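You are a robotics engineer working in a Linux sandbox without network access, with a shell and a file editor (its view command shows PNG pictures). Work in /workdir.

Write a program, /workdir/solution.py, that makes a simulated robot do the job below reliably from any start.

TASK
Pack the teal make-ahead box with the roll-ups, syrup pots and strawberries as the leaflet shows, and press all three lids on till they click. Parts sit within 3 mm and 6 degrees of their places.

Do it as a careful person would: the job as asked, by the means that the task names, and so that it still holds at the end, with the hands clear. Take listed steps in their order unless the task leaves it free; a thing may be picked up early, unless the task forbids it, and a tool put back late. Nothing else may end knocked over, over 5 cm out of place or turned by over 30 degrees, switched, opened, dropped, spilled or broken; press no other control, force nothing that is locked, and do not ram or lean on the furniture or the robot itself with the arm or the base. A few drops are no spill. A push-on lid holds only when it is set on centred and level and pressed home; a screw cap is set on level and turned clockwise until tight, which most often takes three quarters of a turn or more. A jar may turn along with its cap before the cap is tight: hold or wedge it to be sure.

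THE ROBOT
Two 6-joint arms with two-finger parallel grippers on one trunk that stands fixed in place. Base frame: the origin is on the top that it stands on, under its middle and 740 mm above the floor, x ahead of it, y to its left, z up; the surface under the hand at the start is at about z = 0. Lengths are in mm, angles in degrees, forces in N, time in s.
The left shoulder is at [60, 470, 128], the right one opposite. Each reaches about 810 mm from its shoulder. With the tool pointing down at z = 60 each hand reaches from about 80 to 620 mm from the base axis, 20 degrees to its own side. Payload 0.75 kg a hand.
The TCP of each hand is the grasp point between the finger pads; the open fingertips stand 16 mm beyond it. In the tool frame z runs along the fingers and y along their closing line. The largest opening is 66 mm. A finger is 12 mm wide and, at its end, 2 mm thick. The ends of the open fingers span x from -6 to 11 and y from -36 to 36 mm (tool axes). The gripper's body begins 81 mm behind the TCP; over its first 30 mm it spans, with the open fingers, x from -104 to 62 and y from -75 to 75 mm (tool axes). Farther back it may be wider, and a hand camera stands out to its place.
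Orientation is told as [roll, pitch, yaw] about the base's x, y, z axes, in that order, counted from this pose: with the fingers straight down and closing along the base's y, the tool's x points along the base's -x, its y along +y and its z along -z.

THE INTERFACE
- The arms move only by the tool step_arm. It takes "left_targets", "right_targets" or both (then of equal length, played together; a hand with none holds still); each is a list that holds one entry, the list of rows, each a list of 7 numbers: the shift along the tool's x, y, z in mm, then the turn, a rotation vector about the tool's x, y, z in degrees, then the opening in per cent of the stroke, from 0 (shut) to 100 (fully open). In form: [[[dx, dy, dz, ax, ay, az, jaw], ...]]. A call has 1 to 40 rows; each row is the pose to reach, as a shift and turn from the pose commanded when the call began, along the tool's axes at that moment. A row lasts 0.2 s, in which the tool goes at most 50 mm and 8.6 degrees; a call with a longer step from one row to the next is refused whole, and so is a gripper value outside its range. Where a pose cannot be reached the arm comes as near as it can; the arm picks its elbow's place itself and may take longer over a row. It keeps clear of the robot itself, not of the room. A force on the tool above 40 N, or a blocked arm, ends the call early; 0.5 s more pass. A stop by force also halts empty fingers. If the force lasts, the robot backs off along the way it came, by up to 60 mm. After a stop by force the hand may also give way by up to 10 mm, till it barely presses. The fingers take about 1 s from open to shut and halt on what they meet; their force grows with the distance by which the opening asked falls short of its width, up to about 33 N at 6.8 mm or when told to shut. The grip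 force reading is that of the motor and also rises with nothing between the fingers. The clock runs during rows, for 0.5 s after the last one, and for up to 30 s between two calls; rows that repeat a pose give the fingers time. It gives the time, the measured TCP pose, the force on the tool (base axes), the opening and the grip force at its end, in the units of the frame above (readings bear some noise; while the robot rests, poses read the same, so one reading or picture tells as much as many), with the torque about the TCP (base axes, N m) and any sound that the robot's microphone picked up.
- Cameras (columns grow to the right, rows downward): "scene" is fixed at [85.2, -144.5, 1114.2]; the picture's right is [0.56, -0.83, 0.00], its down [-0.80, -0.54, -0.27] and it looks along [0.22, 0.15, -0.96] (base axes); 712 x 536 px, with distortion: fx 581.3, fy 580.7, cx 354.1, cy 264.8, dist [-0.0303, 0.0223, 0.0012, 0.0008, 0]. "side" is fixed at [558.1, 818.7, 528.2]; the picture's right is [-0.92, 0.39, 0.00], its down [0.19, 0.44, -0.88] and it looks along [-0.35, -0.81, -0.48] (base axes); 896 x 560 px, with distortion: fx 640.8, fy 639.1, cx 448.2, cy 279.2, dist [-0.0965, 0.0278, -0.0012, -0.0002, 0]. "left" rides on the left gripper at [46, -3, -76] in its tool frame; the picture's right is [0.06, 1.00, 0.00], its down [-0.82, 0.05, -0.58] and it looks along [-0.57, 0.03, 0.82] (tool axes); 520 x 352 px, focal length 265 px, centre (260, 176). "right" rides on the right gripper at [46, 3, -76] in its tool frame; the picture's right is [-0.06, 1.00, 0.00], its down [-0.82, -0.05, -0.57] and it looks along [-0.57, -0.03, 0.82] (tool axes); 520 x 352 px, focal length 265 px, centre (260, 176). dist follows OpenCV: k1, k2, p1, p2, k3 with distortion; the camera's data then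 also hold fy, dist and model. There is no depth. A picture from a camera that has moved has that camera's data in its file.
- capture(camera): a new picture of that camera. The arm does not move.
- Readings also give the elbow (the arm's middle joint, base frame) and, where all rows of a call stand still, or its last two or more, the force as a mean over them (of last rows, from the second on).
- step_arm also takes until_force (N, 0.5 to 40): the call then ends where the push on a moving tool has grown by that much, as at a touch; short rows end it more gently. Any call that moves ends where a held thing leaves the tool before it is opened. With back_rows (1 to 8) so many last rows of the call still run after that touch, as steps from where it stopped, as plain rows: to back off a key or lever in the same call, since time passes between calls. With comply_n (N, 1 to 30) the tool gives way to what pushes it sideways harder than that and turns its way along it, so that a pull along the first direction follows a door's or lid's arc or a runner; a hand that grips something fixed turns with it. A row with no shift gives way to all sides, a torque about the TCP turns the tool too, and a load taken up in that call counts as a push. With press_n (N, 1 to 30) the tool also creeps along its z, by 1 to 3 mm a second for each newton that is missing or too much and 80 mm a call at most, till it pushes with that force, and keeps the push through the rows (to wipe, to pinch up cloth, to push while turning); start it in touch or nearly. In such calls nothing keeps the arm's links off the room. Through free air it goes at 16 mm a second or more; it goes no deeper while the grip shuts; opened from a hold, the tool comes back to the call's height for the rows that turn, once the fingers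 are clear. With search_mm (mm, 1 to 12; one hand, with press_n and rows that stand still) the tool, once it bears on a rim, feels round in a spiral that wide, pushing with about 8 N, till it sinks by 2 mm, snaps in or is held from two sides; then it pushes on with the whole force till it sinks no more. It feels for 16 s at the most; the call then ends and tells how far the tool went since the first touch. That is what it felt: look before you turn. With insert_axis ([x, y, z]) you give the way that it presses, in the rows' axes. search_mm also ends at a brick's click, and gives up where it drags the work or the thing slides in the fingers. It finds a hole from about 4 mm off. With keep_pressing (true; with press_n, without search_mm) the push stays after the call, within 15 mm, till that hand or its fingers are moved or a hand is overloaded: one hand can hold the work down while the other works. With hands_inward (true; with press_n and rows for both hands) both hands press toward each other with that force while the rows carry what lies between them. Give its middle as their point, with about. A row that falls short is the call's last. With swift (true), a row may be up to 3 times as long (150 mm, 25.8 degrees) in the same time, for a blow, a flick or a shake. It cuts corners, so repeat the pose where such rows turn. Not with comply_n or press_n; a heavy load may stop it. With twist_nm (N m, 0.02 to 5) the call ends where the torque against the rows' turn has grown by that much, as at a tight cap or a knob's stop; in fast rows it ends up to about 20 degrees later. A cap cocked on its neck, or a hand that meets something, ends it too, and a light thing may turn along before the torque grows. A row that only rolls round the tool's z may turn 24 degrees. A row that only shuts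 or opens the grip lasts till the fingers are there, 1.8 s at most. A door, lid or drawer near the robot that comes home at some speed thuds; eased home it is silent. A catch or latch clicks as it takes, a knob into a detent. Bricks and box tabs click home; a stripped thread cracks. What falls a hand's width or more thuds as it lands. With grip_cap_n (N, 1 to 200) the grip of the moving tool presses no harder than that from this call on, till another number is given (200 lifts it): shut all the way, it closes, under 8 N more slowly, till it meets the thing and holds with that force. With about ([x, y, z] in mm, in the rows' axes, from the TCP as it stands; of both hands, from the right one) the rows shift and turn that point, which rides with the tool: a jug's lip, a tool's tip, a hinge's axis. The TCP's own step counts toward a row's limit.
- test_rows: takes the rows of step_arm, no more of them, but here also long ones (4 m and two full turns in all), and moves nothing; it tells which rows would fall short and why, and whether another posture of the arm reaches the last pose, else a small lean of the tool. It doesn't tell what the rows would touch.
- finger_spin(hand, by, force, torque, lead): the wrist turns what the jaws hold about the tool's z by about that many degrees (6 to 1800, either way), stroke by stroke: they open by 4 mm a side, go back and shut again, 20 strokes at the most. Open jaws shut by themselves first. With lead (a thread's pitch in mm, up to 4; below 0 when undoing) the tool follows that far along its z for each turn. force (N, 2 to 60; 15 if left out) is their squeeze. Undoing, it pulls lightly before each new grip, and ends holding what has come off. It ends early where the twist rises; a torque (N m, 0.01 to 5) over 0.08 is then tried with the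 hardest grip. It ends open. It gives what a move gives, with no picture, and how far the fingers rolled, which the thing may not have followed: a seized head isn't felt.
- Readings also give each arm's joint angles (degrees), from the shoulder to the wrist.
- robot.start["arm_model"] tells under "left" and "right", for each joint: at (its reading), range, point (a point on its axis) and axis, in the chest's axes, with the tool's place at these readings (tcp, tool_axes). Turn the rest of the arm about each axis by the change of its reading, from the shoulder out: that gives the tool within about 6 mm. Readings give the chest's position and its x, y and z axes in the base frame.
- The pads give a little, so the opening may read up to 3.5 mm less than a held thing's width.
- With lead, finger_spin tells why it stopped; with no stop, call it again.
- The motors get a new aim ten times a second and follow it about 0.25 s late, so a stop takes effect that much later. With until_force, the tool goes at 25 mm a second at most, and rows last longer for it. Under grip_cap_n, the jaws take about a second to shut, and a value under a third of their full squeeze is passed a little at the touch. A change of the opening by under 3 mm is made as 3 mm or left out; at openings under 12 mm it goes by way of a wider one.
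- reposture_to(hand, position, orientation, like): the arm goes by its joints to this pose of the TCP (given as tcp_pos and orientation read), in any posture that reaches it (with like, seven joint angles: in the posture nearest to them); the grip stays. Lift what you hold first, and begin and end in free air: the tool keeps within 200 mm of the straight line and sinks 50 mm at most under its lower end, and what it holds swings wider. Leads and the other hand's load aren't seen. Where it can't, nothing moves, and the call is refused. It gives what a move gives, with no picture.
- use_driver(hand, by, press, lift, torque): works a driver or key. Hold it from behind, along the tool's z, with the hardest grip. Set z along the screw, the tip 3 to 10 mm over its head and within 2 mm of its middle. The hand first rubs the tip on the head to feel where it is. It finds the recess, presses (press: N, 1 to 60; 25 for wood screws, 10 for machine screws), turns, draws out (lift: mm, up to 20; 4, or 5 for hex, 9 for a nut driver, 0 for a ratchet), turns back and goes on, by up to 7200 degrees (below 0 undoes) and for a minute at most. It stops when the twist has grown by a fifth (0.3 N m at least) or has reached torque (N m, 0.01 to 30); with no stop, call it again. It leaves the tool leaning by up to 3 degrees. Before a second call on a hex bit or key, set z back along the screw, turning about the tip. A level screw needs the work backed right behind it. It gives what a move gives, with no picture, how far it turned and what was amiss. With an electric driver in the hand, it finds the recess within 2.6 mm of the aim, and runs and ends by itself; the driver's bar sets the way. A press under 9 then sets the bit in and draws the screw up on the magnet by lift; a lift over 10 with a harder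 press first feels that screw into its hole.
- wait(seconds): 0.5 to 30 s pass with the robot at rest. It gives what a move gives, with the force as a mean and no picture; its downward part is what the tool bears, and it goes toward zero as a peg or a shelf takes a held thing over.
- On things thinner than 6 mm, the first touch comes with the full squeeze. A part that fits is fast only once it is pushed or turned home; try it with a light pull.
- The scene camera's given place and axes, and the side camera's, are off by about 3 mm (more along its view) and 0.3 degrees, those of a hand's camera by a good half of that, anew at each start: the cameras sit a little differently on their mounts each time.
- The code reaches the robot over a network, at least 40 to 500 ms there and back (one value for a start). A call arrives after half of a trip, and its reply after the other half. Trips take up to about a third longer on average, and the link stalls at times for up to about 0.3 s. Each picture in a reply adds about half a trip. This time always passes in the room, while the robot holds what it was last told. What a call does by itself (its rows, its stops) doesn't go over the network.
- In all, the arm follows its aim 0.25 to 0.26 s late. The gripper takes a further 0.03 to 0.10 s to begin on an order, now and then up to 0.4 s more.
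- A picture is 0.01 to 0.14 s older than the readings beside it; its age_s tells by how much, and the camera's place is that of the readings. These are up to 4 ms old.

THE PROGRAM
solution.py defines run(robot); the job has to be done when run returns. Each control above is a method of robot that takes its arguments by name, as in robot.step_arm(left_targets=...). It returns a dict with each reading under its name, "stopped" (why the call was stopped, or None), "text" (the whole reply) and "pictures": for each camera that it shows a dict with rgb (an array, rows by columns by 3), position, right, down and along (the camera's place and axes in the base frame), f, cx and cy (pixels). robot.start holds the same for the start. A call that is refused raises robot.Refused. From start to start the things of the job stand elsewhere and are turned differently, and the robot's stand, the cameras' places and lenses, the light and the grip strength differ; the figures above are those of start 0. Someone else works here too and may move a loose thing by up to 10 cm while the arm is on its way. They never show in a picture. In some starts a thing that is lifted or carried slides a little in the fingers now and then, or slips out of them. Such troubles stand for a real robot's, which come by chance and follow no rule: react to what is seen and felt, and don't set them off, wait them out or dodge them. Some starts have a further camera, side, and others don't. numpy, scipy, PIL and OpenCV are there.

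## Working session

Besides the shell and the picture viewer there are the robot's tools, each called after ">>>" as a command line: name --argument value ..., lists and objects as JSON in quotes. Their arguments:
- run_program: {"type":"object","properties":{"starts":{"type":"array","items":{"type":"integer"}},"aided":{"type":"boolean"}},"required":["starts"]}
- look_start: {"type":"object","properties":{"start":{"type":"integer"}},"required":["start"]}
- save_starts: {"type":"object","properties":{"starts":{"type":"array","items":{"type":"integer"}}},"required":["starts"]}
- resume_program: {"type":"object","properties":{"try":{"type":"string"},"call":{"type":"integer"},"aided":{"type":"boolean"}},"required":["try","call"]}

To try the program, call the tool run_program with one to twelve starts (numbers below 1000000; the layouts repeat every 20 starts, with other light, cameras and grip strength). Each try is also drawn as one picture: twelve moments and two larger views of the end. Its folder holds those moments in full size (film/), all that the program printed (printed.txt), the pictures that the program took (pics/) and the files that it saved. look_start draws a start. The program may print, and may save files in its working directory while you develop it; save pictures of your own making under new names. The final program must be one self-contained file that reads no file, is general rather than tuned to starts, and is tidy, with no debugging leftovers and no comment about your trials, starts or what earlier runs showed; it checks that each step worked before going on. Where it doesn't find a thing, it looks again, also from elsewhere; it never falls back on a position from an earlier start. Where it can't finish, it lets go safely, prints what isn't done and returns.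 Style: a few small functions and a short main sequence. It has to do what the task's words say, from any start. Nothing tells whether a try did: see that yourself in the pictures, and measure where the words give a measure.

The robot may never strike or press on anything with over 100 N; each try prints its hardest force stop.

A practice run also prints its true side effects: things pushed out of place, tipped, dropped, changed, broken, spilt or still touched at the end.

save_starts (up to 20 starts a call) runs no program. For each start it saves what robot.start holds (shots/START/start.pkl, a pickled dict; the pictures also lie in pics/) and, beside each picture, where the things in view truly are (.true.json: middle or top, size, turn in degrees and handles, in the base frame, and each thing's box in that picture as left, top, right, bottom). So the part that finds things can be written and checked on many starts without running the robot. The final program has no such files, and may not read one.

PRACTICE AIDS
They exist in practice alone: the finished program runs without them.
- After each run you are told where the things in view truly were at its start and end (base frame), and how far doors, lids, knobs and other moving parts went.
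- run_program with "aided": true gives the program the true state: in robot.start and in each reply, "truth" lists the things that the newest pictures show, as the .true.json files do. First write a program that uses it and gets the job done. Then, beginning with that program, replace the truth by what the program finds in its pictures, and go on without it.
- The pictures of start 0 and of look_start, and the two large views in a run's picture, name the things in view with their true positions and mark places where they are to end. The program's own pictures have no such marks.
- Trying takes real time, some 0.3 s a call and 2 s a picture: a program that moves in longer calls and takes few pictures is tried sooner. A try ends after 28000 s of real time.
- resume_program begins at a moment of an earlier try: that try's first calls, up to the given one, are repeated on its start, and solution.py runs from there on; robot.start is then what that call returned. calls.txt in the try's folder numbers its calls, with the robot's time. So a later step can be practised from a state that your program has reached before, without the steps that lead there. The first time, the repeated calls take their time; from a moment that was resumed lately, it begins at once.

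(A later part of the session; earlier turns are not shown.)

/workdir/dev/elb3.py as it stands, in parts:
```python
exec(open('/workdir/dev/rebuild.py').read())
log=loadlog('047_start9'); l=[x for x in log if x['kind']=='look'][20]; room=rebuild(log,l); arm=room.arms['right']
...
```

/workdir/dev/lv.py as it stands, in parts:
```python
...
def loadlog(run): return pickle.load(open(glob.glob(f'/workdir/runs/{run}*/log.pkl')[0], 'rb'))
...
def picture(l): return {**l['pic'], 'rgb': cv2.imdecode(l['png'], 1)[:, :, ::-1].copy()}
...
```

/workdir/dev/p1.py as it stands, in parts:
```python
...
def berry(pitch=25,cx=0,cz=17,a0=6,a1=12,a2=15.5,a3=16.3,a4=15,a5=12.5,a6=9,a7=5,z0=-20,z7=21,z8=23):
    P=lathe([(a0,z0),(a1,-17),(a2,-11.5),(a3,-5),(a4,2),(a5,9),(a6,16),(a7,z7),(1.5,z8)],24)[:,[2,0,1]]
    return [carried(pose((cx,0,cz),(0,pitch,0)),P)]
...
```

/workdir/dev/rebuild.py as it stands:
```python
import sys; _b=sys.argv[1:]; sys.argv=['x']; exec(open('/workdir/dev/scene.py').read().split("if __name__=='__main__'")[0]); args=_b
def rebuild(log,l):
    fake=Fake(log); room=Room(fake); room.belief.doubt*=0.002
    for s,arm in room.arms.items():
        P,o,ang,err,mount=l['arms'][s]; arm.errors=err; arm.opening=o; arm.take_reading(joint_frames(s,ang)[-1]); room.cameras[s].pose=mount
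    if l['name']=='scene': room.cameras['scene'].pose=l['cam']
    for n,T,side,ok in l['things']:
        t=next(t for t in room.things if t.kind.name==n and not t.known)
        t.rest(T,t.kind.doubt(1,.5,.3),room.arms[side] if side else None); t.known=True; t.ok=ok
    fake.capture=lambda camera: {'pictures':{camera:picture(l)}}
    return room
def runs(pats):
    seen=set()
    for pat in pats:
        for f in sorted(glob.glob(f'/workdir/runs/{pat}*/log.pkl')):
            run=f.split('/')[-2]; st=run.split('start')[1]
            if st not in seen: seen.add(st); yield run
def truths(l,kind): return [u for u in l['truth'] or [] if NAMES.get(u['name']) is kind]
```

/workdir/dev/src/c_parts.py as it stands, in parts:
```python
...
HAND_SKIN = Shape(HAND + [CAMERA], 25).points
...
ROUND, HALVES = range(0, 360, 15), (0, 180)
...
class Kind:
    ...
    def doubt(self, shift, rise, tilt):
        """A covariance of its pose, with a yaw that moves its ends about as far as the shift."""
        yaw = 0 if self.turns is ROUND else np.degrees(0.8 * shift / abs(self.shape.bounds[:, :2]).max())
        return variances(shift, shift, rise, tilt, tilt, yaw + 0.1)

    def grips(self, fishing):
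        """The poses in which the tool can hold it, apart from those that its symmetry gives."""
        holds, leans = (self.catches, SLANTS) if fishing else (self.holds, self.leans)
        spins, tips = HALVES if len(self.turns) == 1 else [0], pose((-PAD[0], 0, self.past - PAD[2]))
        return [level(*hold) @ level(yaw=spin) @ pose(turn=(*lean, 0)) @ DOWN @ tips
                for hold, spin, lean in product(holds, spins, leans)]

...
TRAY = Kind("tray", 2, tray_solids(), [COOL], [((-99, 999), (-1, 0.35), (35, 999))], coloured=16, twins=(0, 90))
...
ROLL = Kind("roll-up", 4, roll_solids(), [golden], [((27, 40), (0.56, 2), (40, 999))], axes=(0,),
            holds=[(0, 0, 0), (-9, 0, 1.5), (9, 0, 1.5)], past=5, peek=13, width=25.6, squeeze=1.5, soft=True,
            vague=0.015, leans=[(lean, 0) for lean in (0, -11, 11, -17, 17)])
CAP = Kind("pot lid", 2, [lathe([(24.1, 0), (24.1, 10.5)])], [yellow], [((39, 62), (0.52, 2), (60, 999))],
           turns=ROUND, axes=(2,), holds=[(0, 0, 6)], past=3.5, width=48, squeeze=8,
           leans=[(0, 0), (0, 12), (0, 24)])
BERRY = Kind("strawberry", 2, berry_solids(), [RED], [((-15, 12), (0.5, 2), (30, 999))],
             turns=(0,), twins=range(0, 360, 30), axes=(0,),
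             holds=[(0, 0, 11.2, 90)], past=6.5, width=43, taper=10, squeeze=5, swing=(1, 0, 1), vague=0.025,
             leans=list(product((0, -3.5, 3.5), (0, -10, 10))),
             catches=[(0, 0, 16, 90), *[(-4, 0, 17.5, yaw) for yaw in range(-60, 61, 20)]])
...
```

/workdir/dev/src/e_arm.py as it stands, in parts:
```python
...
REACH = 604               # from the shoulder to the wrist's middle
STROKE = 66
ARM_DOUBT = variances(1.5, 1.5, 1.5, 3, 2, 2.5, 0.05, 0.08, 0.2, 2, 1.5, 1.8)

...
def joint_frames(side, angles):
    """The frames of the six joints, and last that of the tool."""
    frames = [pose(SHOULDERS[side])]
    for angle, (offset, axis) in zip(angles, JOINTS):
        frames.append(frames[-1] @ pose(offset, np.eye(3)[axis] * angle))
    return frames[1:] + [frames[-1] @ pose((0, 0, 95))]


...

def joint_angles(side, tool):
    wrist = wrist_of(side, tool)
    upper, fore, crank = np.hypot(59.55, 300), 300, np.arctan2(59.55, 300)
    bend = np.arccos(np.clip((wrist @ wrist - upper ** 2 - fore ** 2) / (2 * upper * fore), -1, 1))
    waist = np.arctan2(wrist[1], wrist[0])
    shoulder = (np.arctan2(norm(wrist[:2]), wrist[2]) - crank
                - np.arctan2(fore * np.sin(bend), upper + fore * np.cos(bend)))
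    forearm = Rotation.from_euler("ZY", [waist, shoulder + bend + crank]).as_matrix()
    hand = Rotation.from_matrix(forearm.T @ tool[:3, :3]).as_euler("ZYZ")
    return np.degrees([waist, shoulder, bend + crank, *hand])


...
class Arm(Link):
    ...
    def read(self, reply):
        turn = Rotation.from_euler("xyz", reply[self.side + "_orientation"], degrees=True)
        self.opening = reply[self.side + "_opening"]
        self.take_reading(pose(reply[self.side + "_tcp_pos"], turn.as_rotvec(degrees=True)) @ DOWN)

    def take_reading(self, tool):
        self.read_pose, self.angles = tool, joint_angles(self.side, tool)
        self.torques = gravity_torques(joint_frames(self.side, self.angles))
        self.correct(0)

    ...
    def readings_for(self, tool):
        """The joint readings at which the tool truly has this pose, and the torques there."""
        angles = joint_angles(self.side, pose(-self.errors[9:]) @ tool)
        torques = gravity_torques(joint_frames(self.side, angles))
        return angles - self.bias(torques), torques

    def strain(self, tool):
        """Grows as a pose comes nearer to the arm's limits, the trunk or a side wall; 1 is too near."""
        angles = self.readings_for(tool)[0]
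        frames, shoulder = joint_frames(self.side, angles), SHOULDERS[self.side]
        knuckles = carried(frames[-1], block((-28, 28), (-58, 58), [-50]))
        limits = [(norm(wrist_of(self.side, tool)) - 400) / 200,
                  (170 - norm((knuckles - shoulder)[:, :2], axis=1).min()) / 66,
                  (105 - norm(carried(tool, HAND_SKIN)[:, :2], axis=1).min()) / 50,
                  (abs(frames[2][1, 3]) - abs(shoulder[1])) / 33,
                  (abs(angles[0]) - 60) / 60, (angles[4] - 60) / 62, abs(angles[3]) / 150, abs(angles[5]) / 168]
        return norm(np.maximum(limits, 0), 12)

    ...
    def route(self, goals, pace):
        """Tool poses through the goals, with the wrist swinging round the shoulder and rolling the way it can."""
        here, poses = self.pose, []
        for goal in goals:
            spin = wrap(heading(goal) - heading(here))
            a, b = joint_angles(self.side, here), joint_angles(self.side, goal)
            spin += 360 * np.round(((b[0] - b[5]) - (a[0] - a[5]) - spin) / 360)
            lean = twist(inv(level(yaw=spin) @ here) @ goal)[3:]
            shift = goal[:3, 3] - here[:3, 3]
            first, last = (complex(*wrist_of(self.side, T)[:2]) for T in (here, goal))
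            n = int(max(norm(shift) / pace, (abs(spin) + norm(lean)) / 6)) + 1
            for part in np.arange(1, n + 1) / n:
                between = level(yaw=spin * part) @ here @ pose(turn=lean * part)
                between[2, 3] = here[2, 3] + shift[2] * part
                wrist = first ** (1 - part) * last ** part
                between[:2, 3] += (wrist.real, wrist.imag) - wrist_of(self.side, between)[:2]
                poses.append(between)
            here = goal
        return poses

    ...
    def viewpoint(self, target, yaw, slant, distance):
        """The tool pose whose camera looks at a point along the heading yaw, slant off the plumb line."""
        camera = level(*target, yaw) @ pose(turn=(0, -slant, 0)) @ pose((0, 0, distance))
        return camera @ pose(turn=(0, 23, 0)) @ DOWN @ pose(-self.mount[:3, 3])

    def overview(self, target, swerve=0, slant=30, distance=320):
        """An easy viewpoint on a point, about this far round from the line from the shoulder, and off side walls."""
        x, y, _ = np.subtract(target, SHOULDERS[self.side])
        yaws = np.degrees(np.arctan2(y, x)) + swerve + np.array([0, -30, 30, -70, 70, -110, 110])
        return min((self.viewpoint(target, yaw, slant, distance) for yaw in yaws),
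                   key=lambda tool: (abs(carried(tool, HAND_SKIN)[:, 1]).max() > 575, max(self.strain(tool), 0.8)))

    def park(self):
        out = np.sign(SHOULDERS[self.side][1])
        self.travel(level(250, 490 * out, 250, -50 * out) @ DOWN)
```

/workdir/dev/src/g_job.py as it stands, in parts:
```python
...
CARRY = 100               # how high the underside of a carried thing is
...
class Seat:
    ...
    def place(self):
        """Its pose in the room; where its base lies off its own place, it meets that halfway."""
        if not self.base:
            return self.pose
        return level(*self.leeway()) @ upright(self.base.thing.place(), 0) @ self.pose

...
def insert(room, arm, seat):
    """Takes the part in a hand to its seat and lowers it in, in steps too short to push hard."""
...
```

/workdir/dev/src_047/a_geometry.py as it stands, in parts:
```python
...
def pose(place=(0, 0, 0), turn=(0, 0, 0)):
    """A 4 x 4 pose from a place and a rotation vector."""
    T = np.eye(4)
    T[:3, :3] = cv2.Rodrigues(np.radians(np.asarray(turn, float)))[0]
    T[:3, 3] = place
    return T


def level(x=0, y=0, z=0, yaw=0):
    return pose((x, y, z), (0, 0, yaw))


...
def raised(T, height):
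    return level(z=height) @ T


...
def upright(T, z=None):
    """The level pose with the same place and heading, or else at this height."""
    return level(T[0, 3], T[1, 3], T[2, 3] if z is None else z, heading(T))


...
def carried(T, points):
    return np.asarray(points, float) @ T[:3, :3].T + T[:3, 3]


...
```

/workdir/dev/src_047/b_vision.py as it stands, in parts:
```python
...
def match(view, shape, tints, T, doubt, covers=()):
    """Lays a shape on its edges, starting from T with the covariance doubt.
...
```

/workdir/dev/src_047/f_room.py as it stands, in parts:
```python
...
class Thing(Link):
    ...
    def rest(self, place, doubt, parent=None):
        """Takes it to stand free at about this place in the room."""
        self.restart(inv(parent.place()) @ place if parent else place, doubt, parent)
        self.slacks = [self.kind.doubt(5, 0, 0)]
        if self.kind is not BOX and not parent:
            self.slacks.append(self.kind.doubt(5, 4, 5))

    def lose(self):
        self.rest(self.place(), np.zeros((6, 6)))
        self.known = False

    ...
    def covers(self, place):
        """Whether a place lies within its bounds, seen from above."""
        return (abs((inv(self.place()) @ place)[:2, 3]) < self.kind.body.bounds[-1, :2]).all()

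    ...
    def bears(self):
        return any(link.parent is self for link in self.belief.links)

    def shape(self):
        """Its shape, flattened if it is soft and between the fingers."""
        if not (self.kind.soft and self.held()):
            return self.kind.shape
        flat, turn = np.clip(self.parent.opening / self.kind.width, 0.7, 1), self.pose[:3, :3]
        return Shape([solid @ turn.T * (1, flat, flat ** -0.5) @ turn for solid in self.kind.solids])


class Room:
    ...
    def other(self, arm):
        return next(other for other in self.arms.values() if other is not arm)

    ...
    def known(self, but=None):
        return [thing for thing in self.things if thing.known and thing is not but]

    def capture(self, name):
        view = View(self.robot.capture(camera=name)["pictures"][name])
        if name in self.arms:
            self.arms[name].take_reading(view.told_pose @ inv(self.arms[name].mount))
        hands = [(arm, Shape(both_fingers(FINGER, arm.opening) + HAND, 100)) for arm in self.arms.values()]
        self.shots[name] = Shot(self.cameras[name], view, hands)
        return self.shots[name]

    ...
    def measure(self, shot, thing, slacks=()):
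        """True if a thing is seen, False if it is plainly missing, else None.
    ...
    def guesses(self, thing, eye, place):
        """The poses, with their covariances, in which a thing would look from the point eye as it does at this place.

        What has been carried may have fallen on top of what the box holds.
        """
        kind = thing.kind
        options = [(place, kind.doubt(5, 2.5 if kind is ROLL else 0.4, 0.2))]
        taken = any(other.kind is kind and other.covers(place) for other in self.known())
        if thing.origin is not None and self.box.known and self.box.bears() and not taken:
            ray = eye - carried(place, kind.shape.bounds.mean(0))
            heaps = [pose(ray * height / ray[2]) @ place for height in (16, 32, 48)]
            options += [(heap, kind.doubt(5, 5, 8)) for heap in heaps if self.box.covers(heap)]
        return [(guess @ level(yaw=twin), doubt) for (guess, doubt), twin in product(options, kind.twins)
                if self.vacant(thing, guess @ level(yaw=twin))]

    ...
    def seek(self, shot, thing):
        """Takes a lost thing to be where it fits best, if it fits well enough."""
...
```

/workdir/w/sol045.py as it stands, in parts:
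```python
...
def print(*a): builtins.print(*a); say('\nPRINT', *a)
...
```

```bash
cd /workdir; cat > dev/e3.py <<'E'
import sys; sys.path.insert(0,'/workdir/dev'); from ed import *
sub('e_arm','''                wrist = first ** (1 - part) * last ** part
''','''                wrist = first ** (1 - part) * last ** part
                while elbow_swing(wrist) > max(ELBOW, elbow_swing(first), elbow_swing(last)) + 1:
                    wrist *= 1.01
''')
sub('e_arm','''def joint_angles(side, tool):''','''def elbow_swing(wrist):
    """About how far the elbow swings outward when the wrist is at x + iy from the shoulder."""
    return (300 - abs(wrist)) * abs(wrist.imag) / abs(wrist)


def joint_angles(side, tool):''')
sub('e_arm','''STROKE = 66
''','''ELBOW = 33                # how far the elbow may swing out beyond the shoulder, where a wall may stand
STROKE = 66
''')
sub('e_arm',"abs(shoulder[1])) / 33,","abs(shoulder[1])) / ELBOW,")
sub('e_arm',"np.array([0, -30, 30, -70, 70, -110, 110])","np.array([0, -30, 30, -70, 70, -110, 110, -145, 145])")
sub('e_arm','''        return min((self.viewpoint(target, yaw, slant, distance) for yaw in yaws),
                   key=lambda tool: (abs(carried(tool, HAND_SKIN)[:, 1]).max() > 575, max(self.strain(tool), 0.8)))
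''','''        return min((self.viewpoint(target, yaw, slant, distance) for yaw in yaws),
                   key=lambda tool: max(self.strain(tool), 0.8) + (abs(carried(tool, HAND_SKIN)[:, 1]).max() > 575))
''')
E
python3 dev/e3.py; python3 dev/elb3.py | head -16
```

```text
ends [23. 25. 25. 25. 25. 27. 27. 28. 28. 37. 42. 57.] [0.83 0.84 0.85 0.87 0.89 0.94 1.   1.   1.05 1.44 1.6  1.72]
(35, 28, 6, 'ov[  92. -326.]-15', 'ov[ 343. -455.]0')
(35, 14, 10, 'ov[ 288. -332.]-15', 'ov[ 323. -389.]15')
(35, 10, 19, 'ov[ 323. -389.]15', 'ov[ 304. -210.]-15')
(35, 10, 19, 'ov[ 323. -389.]15', 'ov[ 304. -210.]-15')
(35, 10, 15, 'ov[ 323. -389.]15', 'ov[ 323. -322.]-40')
(35, 10, 3, 'ov[ 323. -389.]15', 'ov[ 225. -127.]40')
(35, 10, -8, 'ov[ 323. -389.]15', 'ov[ 178. -101.]-15')
(35, 6, 27, 'ov[ 343. -455.]0', 'ov[  94. -309.]-15')
(35, 6, -9, 'ov[ 343. -455.]0', 'ov[  55. -202.]-15')
(35, 4, 10, 'ov[ 152. -295.]15', 'ov[ 323. -389.]15')
(35, -8, 6, 'ov[  81. -203.]-15', 'ov[ 343. -455.]0')
(35, -11, 28, 'park', 'ov[  92. -326.]-15')
[19.  27.  30.7 34. ]
skipped ['ov[  50. -433.]0', 'ov[  61. -352.]-15', 'ov[  85. -370.]40']
(148, 75) [(-19, np.float64(0.42)), (-47, np.float64(0.48)), (-76, np.float64(0.53))]
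```

```bash
cd /workdir; cat > dev/elb4.py <<'E'
exec(open('/workdir/dev/rebuild.py').read())
log=loadlog('047_start9'); l=[x for x in log if x['kind']=='look'][20]; room=rebuild(log,l); arm=room.arms['right']
out=lambda tool: abs(joint_frames(arm.side, arm.readings_for(tool)[0])[2][1, 3]) - 470
t=(59,-339,10); base=np.degrees(np.arctan2(t[1]+470,t[0]-60))
for d in range(-180,180,20):
    T=arm.viewpoint(t,base+d,30,320); print(d,round(arm.strain(T),2),round(out(T)),arm.readings_for(T)[0].round(),T[:3,3].round())
for c in [(132,-285),(104,-283),(109,-269),(112,-308),(54,-272),(140,-298),(68,-238),(59,-339),(74,-246),(132,-354),(75,-299),(100,-339),(94,-338),(255,-425),(264,-447),(272,-441),(255,-325),(247,-334),(245,-345)]:
    s=f'{c} ov '+' '.join('%.2f'%arm.strain(arm.overview((*c,10),sw)) for sw in (0,40,-40,15,-15))
    best=[]
    for grip in CAP.grips(False):
        tools=[level(*c,0,y)@grip for y in ROUND]
        T=min(tools,key=lambda T:max(arm.strain(T),arm.strain(raised(T,CARRY))))
        best.append('%.2f/%.0f'%(max(arm.strain(T),arm.strain(raised(T,CARRY))),out(raised(T,CARRY))))
    print(s,'| grips',best)
E
python3 dev/elb4.py
```

```text
-180 1.24 40 [  91.  -19.  112.   -1.   94. -183.] [  56. -235.  218.]
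-160 1.33 44 [101. -20. 113.  -2.  94. 167.] [  20. -242.  218.]
-140 1.61 53 [111. -22. 115.  -3.  94. 156.] [ -11. -261.  218.]
-120 1.99 66 [121. -26. 118.  -4.  94. 146.] [ -33. -290.  218.]
-100 2.36 78 [131. -31. 121.  -5.  95. 136.] [ -44. -324.  218.]
-80 2.6 86 [141. -37. 125.  -6.  97. 125.] [ -43. -360.  218.]
-60 2.57 85 [150. -45. 129.  -7.  99. 115.] [ -30. -394.  218.]
-40 2.26 72 [160. -54. 132.  -8. 104. 103.] [  -5. -421.  218.]
-20 2.3 51 [168. -63. 134.  -8. 110.  91.] [  27. -438.  218.]
0 6.14 203 [ 50. -71. 135.   4. 111. -43.] [  62. -443.  218.]
20 2.25 59 [ 14. -62. 134.   6. 109. -98.] [  98. -436.  218.]
40 2.44 79 [  23.  -53.  132.    6.  103. -110.] [ 129. -417.  218.]
60 2.7 89 [  32.  -44.  129.    5.   99. -122.] [ 151. -388.  218.]
80 2.67 88 [  42.  -37.  125.    5.   96. -132.] [ 162. -354.  218.]
100 2.38 79 [  52.  -30.  121.    4.   95. -143.] [ 161. -318.  218.]
120 1.98 65 [  62.  -25.  117.    3.   94. -153.] [ 148. -284.  218.]
140 1.59 52 [  71.  -22.  114.    2.   94. -163.] [ 123. -257.  218.]
160 1.32 43 [  81.  -19.  113.    0.   94. -173.] [  91. -240.  218.]
(132, -285) ov 0.83 0.83 0.83 0.87 0.85 | grips ['2.25/74', '0.84/28', '0.36/5']
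(104, -283) ov 0.86 0.86 0.94 0.87 0.85 | grips ['2.56/85', '1.07/35', '0.38/6']
(109, -269) ov 0.81 0.83 0.81 0.87 0.85 | grips ['2.07/68', '0.62/20', '0.34/5']
(112, -308) ov 0.93 0.99 0.95 0.91 0.92 | grips ['3.23/107', '1.73/57', '0.43/11']
(54, -272) ov 0.85 0.85 0.95 0.89 0.91 | grips ['2.42/80', '0.91/30', '0.38/1']
(140, -298) ov 0.84 0.84 0.85 0.87 0.85 | grips ['2.47/81', '1.07/35', '0.37/9']
(68, -238) ov 0.82 0.82 0.80 0.87 0.76 | grips ['1.30/43', '0.36/6', '0.29/-4']
(59, -339) ov 1.50 1.24 1.24 1.32 1.33 | grips ['4.77/157', '3.15/104', '1.50/50']
(74, -246) ov 0.82 0.82 0.80 0.87 0.81 | grips ['1.55/51', '0.37/7', '0.30/1']
(132, -354) ov 1.02 1.03 1.05 0.97 0.99 | grips ['3.89/128', '2.43/80', '1.11/36']
(75, -299) ov 0.93 0.99 0.95 0.92 0.92 | grips ['3.32/110', '1.77/58', '0.43/12']
(100, -339) ov 1.18 1.09 1.10 1.09 1.18 | grips ['4.37/144', '2.80/92', '1.26/42']
(94, -338) ov 1.22 1.10 1.11 1.12 1.20 | grips ['4.44/147', '2.86/94', '1.29/43']
(255, -425) ov 0.79 0.81 0.79 0.87 0.85 | grips ['0.53/17', '0.26/4', '0.34/7']
(264, -447) ov 0.79 0.77 0.79 0.87 0.85 | grips ['0.24/8', '0.25/-1', '0.32/7']
(272, -441) ov 0.78 0.76 0.78 0.82 0.84 | grips ['0.26/8', '0.25/-0', '0.32/3']
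(255, -325) ov 0.63 0.63 0.77 0.74 0.55 | grips ['0.58/19', '0.24/0', '0.30/-1']
(247, -334) ov 0.64 0.64 0.78 0.71 0.58 | grips ['0.79/26', '0.24/6', '0.30/2']
(245, -345) ov 0.64 0.64 0.78 0.71 0.63 | grips ['0.90/30', '0.26/8', '0.29/3']
```

```bash
cd /workdir; cat > dev/e4.py <<'E'
import sys; sys.path.insert(0,'/workdir/dev'); from ed import *
cut('e_arm','        return min((self.viewpoint(target, yaw, slant, distance)','    def park(self):','''        tools = [self.viewpoint(target, yaw, tilt, distance) for tilt in (slant, max(slant, 50)) for yaw in yaws]
        costs = [max(self.strain(tool), 0.8) + (abs(carried(tool, HAND_SKIN)[:, 1]).max() > 575) for tool in tools]
        return tools[np.argmin(costs + np.repeat((0, 0.25), len(yaws)))]

''')
sub('f_room','''        options = [(place, kind.doubt(5, 2.5 if kind is ROLL else 0.4, 0.2))]
        taken = any(other.kind is kind and other.covers(place) for other in self.known())
        if thing.origin is not None and self.box.known and self.box.bears() and not taken:
            ray = eye - carried(place, kind.shape.bounds.mean(0))
            heaps = [pose(ray * height / ray[2]) @ place for height in (16, 32, 48)]
            options += [(heap, kind.doubt(5, 5, 8)) for heap in heaps if self.box.covers(heap)]
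''','''        options = [(place, kind.doubt(5, 2.5 if kind is ROLL else 0.4, 0.2))] * int(place[2, 3] < 8 - kind.bottom)
        taken = any(other.kind is kind and other.covers(place) for other in self.known())
        if thing.origin is not None and self.box.known and self.box.bears() and not taken:
            ray = eye - carried(place, kind.shape.bounds.mean(0))
            heaps = [pose(ray * height / ray[2]) @ place for height in (0, 16, 32, 48)]
            options += [(heap, kind.doubt(5, 5, 8)) for heap in heaps if self.box.covers(heap)]
''')
E
sed -i "/^sub('f_room'/,\$d" dev/e4.py; python3 dev/e4.py; python3 dev/elb4.py | tail -19; cat dev/scene.py | head -40; cat dev/lv.py | head -50
```

```text
(132, -285) ov 0.83 0.83 0.83 0.87 0.85 | grips ['2.25/74', '0.84/28', '0.36/5']
(104, -283) ov 0.86 0.86 0.94 0.87 0.85 | grips ['2.56/85', '1.07/35', '0.38/6']
(109, -269) ov 0.81 0.83 0.81 0.87 0.85 | grips ['2.07/68', '0.62/20', '0.34/5']
(112, -308) ov 0.93 0.99 0.95 0.91 0.92 | grips ['3.23/107', '1.73/57', '0.43/11']
(54, -272) ov 0.85 0.85 0.95 0.89 0.91 | grips ['2.42/80', '0.91/30', '0.38/1']
(140, -298) ov 0.84 0.84 0.85 0.87 0.85 | grips ['2.47/81', '1.07/35', '0.37/9']
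(68, -238) ov 0.82 0.82 0.80 0.87 0.76 | grips ['1.30/43', '0.36/6', '0.29/-4']
(59, -339) ov 0.92 0.92 0.92 0.93 0.95 | grips ['4.77/157', '3.15/104', '1.50/50']
(74, -246) ov 0.82 0.82 0.80 0.87 0.81 | grips ['1.55/51', '0.37/7', '0.30/1']
(132, -354) ov 1.02 1.03 1.05 0.97 0.99 | grips ['3.89/128', '2.43/80', '1.11/36']
(75, -299) ov 0.93 0.99 0.95 0.92 0.92 | grips ['3.32/110', '1.77/58', '0.43/12']
(100, -339) ov 0.91 1.09 1.10 1.09 1.18 | grips ['4.37/144', '2.80/92', '1.26/42']
(94, -338) ov 0.91 1.10 1.11 1.12 0.94 | grips ['4.44/147', '2.86/94', '1.29/43']
(255, -425) ov 0.79 0.81 0.79 0.87 0.85 | grips ['0.53/17', '0.26/4', '0.34/7']
(264, -447) ov 0.79 0.77 0.79 0.87 0.85 | grips ['0.24/8', '0.25/-1', '0.32/7']
(272, -441) ov 0.78 0.76 0.78 0.82 0.84 | grips ['0.26/8', '0.25/-0', '0.32/3']
(255, -325) ov 0.63 0.63 0.77 0.74 0.55 | grips ['0.58/19', '0.24/0', '0.30/-1']
(247, -334) ov 0.64 0.64 0.78 0.71 0.58 | grips ['0.79/26', '0.24/6', '0.30/2']
(245, -345) ov 0.64 0.64 0.78 0.71 0.63 | grips ['0.90/30', '0.26/8', '0.29/3']
"""scene.py RUNPREFIX... : offline search in the first scene picture"""
import sys; a=sys.argv[1:]; sys.argv=['x']; exec(open('/workdir/dev/lv.py').read().split("if __name__")[0])
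NAMES = {'make-ahead box': BOX, 'long divider': LONG, 'short divider': SHORT, 'roll-up rack': RACK, 'french toast roll-up': ROLL,
         'syrup pot': POT, 'syrup pot lid': CAP, 'garnish strawberry': BERRY, 'make-ahead box lid': LID}
def unpack(r): return {**r,'pictures':{n:{**p,'rgb':cv2.imdecode(p['rgb'],1)[:,:,::-1].copy()} for n,p in r['pictures'].items()}}
class Fake:
    def __init__(s,log): s.start=unpack(log[0]['r']); s.cap=next(l['r'] for l in log if l['kind']=='capture' and l['camera']=='scene')
    def capture(s,camera): return unpack(s.cap)
def scene_room(run):
    log=loadlog(run); fake=Fake(log); room=Room(fake)
    l=next(l for l in log if l['kind']=='look')
    for s,arm in room.arms.items(): arm.take_reading(l['arms'][s][0])
    return room,fake
def report(room,truth):
    out=[]
    for t in room.things:
        if t.kind is TRAY:
            if not t.known: out.append('tray MISSING')
            continue
        if not t.known: out.append(t.kind.name+' MISSING'); continue
        c=[u for u in truth if NAMES.get(u['name']) is t.kind]
        if not c: out.append(t.kind.name+' notruth'); continue
        u=min(c,key=lambda u:norm(u['centre'][:2]-t.place()[:2,3])); e=norm(u['centre'][:2]-t.place()[:2,3])
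        y=0 if t.kind.turns is ROUND else wrap(heading(t.place())-u['yaw'],360/len(t.kind.turns))
        if e>13 or abs(y)>15: out.append('%s off %.0f %.0f'%(t.kind.name,e,y))
    return out
if __name__=='__main__':
    seen=set()
    for pat in a:
        for f in sorted(glob.glob(f'/workdir/runs/{pat}*/log.pkl')):
            run=f.split('/')[-2]; st=run.split('start')[1]
            if st in seen: continue
            seen.add(st); room,fake=scene_room(run); room.look('scene',*room.things)
            tr=fake.cap.get('truth'); tr=tr['things'] if isinstance(tr,dict) else tr
            print(run,report(room,tr or []),flush=True)
"""lv.py RUN n,n,n cols scale [raw] [crop=x,y,w,h]  : overlays of logged looks (turned upright)"""
import sys, pickle, glob
import numpy as np, cv2
np.set_printoptions(precision=2, suppress=True, linewidth=220)
for f in sorted(glob.glob('/workdir/dev/src/*.py')): exec(compile(open(f).read(), f, 'exec'))
KIND = {k.name: k for k in list(globals().values()) if isinstance(k, Kind)}
def loadlog(run): return pickle.load(open(glob.glob(f'/workdir/runs/{run}*/log.pkl')[0], 'rb'))
def looks(run): return {l['n']: l for l in loadlog(run) if l['kind'] == 'look'}
def picture(l): return {**l['pic'], 'rgb': cv2.imdecode(l['png'], 1)[:, :, ::-1].copy()}
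def tile(ims, cols, out='/workdir/w/s.png'):
    ims = list(ims); h = max(i.shape[0] for i in ims); w = max(i.shape[1] for i in ims)
    ims = [np.pad(i, ((0, h - i.shape[0]), (0, w - i.shape[1]), (0, 0))) for i in ims]
    while len(ims) % cols: ims.append(np.zeros_like(ims[0]))
    cv2.imwrite(out, np.vstack([np.hstack(ims[i:i + cols]) for i in range(0, len(ims), cols)]))
def coversof(l):
    back = inv(l['cam']); c = [(KIND[n].shape, back @ T, .7) for n, T, *_ in l['things']]
    return c + [(Shape(both_fingers(FINGER, a[1]) + HAND, 3), back @ a[0], 1.) for a in l['arms'].values()]
def overlay(l, scale=1.5, raw=False, gamma=.8, crop=None):
    v = View(picture(l)); src = picture(l)['rgb'] if l['name'] != 'scene' else v.image
    im = cv2.resize((255 * np.clip(src / 255, 0, 1) ** gamma).astype(np.uint8)[:, :, ::-1], None, fx=scale, fy=scale, interpolation=cv2.INTER_CUBIC)
    if not raw:
        cov = coversof(l); oks = [t[3] for t in l['things']] + ['f', 'f']
        for k, (sh, T, _) in enumerate(cov):
            o = Outline(v, sh, T, cov[:k] + cov[k + 1:]); col = {True: (0, 255, 0), False: (0, 0, 255), None: (255, 128, 0), 'f': (255, 0, 255)}[oks[k] if oks[k] in (None, 'f') else bool(oks[k])]
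            for p in o.pixels: cv2.circle(im, tuple(np.round(((p + .5) * scale - .5) * 4).astype(int)), 3, col, -1, shift=2)
    if l['name'] != 'scene': im = im[::-1, ::-1].copy()
    if crop: x, y, w, h = (int(c * scale) for c in crop); im = im[y:y + h, x:x + w].copy()
    cv2.putText(im, f"{l['n']} {l['name']}", (5, 20), 0, .7, (0, 255, 255), 2)
    return im
if __name__ == '__main__':
    L = looks(sys.argv[1]); ns = [n for part in sys.argv[2].split(',') for n in range(int(part.split('-')[0]), int(part.split('-')[-1]) + 1)]
    crop = [list(map(int, a[5:].split(','))) for a in sys.argv if a.startswith('crop=')]; g = [float(a[2:]) for a in sys.argv if a.startswith('g=')]
    tile([overlay(L[n], float(sys.argv[4]), 'raw' in sys.argv, g[0] if g else .8, crop[0] if crop else None) for n in ns if n in L], int(sys.argv[3]))
```

```bash
cd /workdir; cat > dev/inbox.py <<'E'
"""replays searches for strawberries in the box; prints height errors after the search and before the grasp"""
exec(open('/workdir/dev/rebuild.py').read())
import re,os
if os.environ.get('PATCH'): exec(open(os.environ['PATCH']).read())
def segments(run):
    seg=None
    for line in open(f'/workdir/runs/{run}/trace.txt'):
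        m=re.match(r'LOOK (\d+) #\d+ (\w+)',line)
        if m and m[2]!='scene':
            s=re.search(r'SOUGHT strawberry \(',line)
            if s and seg is None: seg=[]
            if seg is not None: seg.append((int(m[1]),'SOUGHT straw' in line))
        if seg and ('grip_cap_n' in line or line.startswith('PRINT')): yield seg; seg=None
def setup(room,l,berry):
    for s,arm in room.arms.items():
        P,o,ang,err,mount=l['arms'][s]; arm.errors=err; arm.opening=o; arm.take_reading(joint_frames(s,ang)[-1]); room.cameras[s].pose=mount
    room.box.pose=next(T for n,T,*_ in l['things'] if n=='box')
    room.robot.capture=lambda camera: {'pictures':{camera:picture(l)}}
res=[]
for run in args:
    log=loadlog(run); L={l['n']:l for l in log if l['kind']=='look'}
    for seg in segments(run):
        l=L[seg[0][0]]; B=[(T,ok) for n,T,side,ok in l['things'] if n=='strawberry']
        line=[x for x in open(f'/workdir/runs/{run}/trace.txt') if x.startswith(f"LOOK {l['n']} ")][0]
        p=np.array(re.search(r'SOUGHT strawberry \(([-\d.]+) ([-\d.]+)',line).groups(),float)
        room=rebuild(log,l); berry=min((t for t in room.known() if t.kind is BERRY),key=lambda t:norm(t.place()[:2,3]-p))
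        if not room.box.covers(berry.place()): continue
        for t in room.known():
            if t is not room.box and t.kind is not TRAY and room.box.covers(t.place()): t.rest(t.place(),t.kind.doubt(.3,.3,.2),room.box)
        side=np.sign((inv(room.box.place())@berry.place())[1,3]); home=upright(room.box.place(),0)@level(36.1,47*side,4,90)
        berry.lose(); berry.origin=level(); berry.hunches=[home]; errs=[]
        for k,(n,sought) in enumerate(seg):
            l=L[n]; setup(room,l,berry); shot=room.capture(l['name'])
            if sought:
                if k and berry.known: berry.hunches=[berry.place()]; berry.lose()
                room.seek(shot,berry)
            elif berry.known: room.measure(shot,berry,berry.slacks if l['name']==L[seg[-1][0]]['name'] else ())
            tb=[t for t in l['truth'] if t['name']=='make-ahead box']; c=truths(l,BERRY)
            if tb and c and berry.known:
                W=level(*tb[0]['centre'][:2],0,tb[0]['yaw']); mine=carried(inv(upright(room.box.place(),0))@berry.place(),(0,0,16.5))
                e=min((mine-carried(inv(W),u['centre']) for u in c),key=norm); u=min(c,key=lambda u:norm(mine-carried(inv(W),u['centre'])))
                errs.append((sought,e,u['centre'][2],u['tilt']))
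        if not errs: print(run,seg[0][0],'not found'); continue
        a=[e for e in errs if e[0]][-1]; b=errs[-1]; res.append((a[1],b[1],b[2]))
        print(run,seg[0][0],'true z',b[2],'tilt',b[3],'z errs',[round(e[1][2]) for e in errs],'end',b[1].round(1),flush=True)
A=np.array([r[0] for r in res]); B=np.array([r[1] for r in res])
print(len(res),'after search |z|>5:',(abs(A[:,2])>5).sum(),'before grasp |z|>4:',(abs(B[:,2])>4).sum(),'median |xy|',np.median(norm(B[:,:2],axis=1)).round(1))
E
time python3 dev/inbox.py 047_start3 047_start4 047_start5 047_start8 047_start9 047_start1
```

```text
047_start3 177 true z 20.0 tilt 29 z errs [16, 16, 16, 16, 16, 16] end [ 5.8 -0.2 15.9]
047_start3 183 true z 20.0 tilt 0 z errs [10, 10, 10, 10, 10, 10] end [ 2.5 -0.9  9.8]
047_start3 192 true z 20.0 tilt 39 z errs [1, 1, 1, 1, 1, 1] end [-2.  -0.6  0.6]
047_start3 202 true z 20.0 tilt 39 z errs [1, 1, 1, 1, 1, 1] end [-1.1 -0.6  0.7]
047_start3 208 true z 20.0 tilt 39 z errs [1, 9, 7, 5, 5, 4] end [-0.2 -0.1  4.2]
047_start3 218 true z 20.0 tilt 39 z errs [1, 1] end [-2.  -0.3  0.5]
047_start3 244 true z 21.0 tilt 32 z errs [1, 1, 1, 1, 1, 1] end [1.4 0.4 1. ]
047_start3 257 true z 21.0 tilt 31 z errs [12, 12, 11, 11, 12, 11] end [ 5.9  2.2 11.2]
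047_start4 179 true z 21.0 tilt 23 z errs [10, 10, 10, 10, 10, 9] end [3.  1.5 9.5]
047_start4 206 true z 20.0 tilt 27 z errs [0, 0, 1, 1, 1, 1] end [-0.1  0.   0.6]
047_start4 212 true z 21.0 tilt 25 z errs [10, 10, 10, 10, 10, 10] end [2.8 0.7 9.8]
047_start4 218 true z 21.0 tilt 24 z errs [11, 11, 11, 11, 11, 11] end [ 3.8  0.9 10.6]
047_start4 224 true z 21.0 tilt 22 z errs [14, 14, 14, 13, 14, 13] end [ 2.1  0.2 13.2]
047_start4 230 true z 21.0 tilt 25 z errs [10, 11, 10, 10, 10, 10] end [4.2 0.4 9.9]
047_start4 243 true z 20.0 tilt 39 z errs [13, 13, 12, 12, 12, 12] end [ 4.6  0.7 12. ]
047_start4 249 true z 20.0 tilt 39 z errs [1, 10, 7, 5, 5, 5] end [0.9 0.3 4.5]
047_start5 182 true z 18.0 tilt 108 z errs [3, 20, 11, 11, 11] end [-2.  -3.9 10.6]
047_start5 187 true z 18.0 tilt 108 z errs [3, 21, 17, 15, 15, 13] end [-4.6 -4.7 12.6]
047_start5 204 true z 15.0 tilt 140 z errs [6, 16, 11, 10, 10, 9] end [1.7 1.5 8.6]
047_start5 215 true z 15.0 tilt 141 z errs [6, 15, 12, 10, 10, 9] end [2.2 1.5 9.4]
047_start5 237 true z 21.0 tilt 26 z errs [-1, 14, 8, 8, 8, 9] end [3.8 1.  8.7]
047_start5 243 true z 21.0 tilt 25 z errs [12, 12, 12, 12, 12, 12] end [ 3.   1.2 11.6]
047_start5 249 true z 20.0 tilt 30 z errs [14, 14, 13, 13, 14, 13] end [ 3.2  1.  12.9]
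047_start5 255 true z 20.0 tilt 39 z errs [18, 18, 18, 18, 18, 18] end [ 6.9  0.8 17.8]
047_start5 261 true z 20.0 tilt 38 z errs [16, 16, 16, 16, 16, 15] end [ 1.4  0.1 15.5]
047_start5 271 true z 20.0 tilt 38 z errs [14, 14, 14, 14, 14, 14] end [ 2.7  0.6 13.5]
047_start5 277 true z 20.0 tilt 39 z errs [15, 15, 15, 14, 15, 14] end [ 2.9  0.  14.2]
047_start5 291 true z 20.0 tilt 39 z errs [1, 15, 6, 6, 3, 3] end [-1.2 -0.2  3.4]
047_start5 310 true z 15.0 tilt 132 z errs [6, 6, 5, 6, 5, 5] end [-0.7  0.   5.5]
047_start5 316 true z 15.0 tilt 132 z errs [20, 20, 20, 19, 20, 19] end [-5.1  0.2 19.1]
047_start5 326 true z 15.0 tilt 132 z errs [6, 16, 6, 6, 6, 6] end [-1.4  0.5  6. ]
047_start8 196 true z 20.0 tilt 18 z errs [12, 13, 12, 12, 12, 12] end [ 5.5  1.1 12. ]
047_start8 202 true z 20.0 tilt 0 z errs [9, 9, 9, 9, 9, 9] end [ 5.  -0.2  8.6]
047_start8 208 true z 20.0 tilt 0 z errs [0, 12, 4, 4, 2, 2] end [ 1.4 -0.1  1.9]
047_start8 216 true z 20.0 tilt 18 z errs [1, 10, 5, 4, 2, 3] end [2.2 0.9 2.6]
047_start8 233 true z 20.0 tilt 18 z errs [11, 11, 11, 11, 11, 11] end [-0.2  2.3 10.8]
047_start8 246 true z 20.0 tilt 29 z errs [1, 11, 4, 4, 2] end [1.2 0.4 2.1]
047_start9 187 true z 23.0 tilt 20 z errs [11, 11, 11, 11, 11, 11] end [-2.2 -2.1 10.7]
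047_start9 200 true z 22.0 tilt 32 z errs [17, 17, 17, 16, 17, 16] end [-4.6  1.3 16.3]
047_start9 206 true z 23.0 tilt 35 z errs [16, 16, 16, 16, 16, 16] end [-5.1  0.8 15.7]
047_start9 212 true z 23.0 tilt 39 z errs [15, 16, 15, 15, 15, 15] end [-4.4 -1.2 15.5]
047_start9 226 true z 23.0 tilt 46 z errs [19, 13, 13, 7, 7, 5] end [0.8 0.8 5.1]
047_start9 232 true z 20.0 tilt 29 z errs [13, 13, 13, 13, 13, 13] end [-3.2  1.9 12.5]
047_start9 258 true z 20.0 tilt 0 z errs [13, 2, 2, 2, 2, 2] end [ 0.4 -0.7  1.8]
047_start1 188 true z 32.0 tilt 83 z errs [7, 7, 7, 7, 2] end [-3.3  0.6  2. ]
047_start1 193 true z 32.0 tilt 83 z errs [15, 5, 5, 5, 3] end [-2.6  1.6  3.2]
047_start1 198 true z 32.0 tilt 83 z errs [-10, 5, 5, 0, 0, -1] end [-5.  -0.6 -1. ]
047_start1 214 true z 21.0 tilt 53 z errs [16, 16, 16, 16, 16, 16] end [ 3.   2.8 15.9]
047_start1 220 true z 20.0 tilt 39 z errs [1, 9, 5, 3, 3, 3] end [-0.9  1.7  3.3]
047_start1 242 true z 20.0 tilt 3 z errs [0, 0, 1, 1, 1, 1] end [ 0.4 -0.   0.7]
047_start1 248 true z 20.0 tilt 40 z errs [0, 0, 1, 1, 1, 1] end [ 2.9 -0.   0.7]
047_start1 265 true z 23.0 tilt 29 z errs [-2, 11, 7, 5, 3, 3] end [0.2 3.2 2.7]
047_start1 271 true z 22.0 tilt 45 z errs [12, 13, 13, 13, 13] end [ 7.6  5.7 12.7]
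047_start1 276 true z 22.0 tilt 45 z errs [12, 13, 13, 13, 13, 13] end [ 2.9  0.5 12.9]
047_start1 290 true z 22.0 tilt 39 z errs [0, 0, 0, 0, 0, 0] end [0.4 2.4 0.2]
55 after search |z|>5: 45 before grasp |z|>4: 37 median |xy| 2.9
real	6m18.109s
user	6m27.928s
sys	0m0.960s
```

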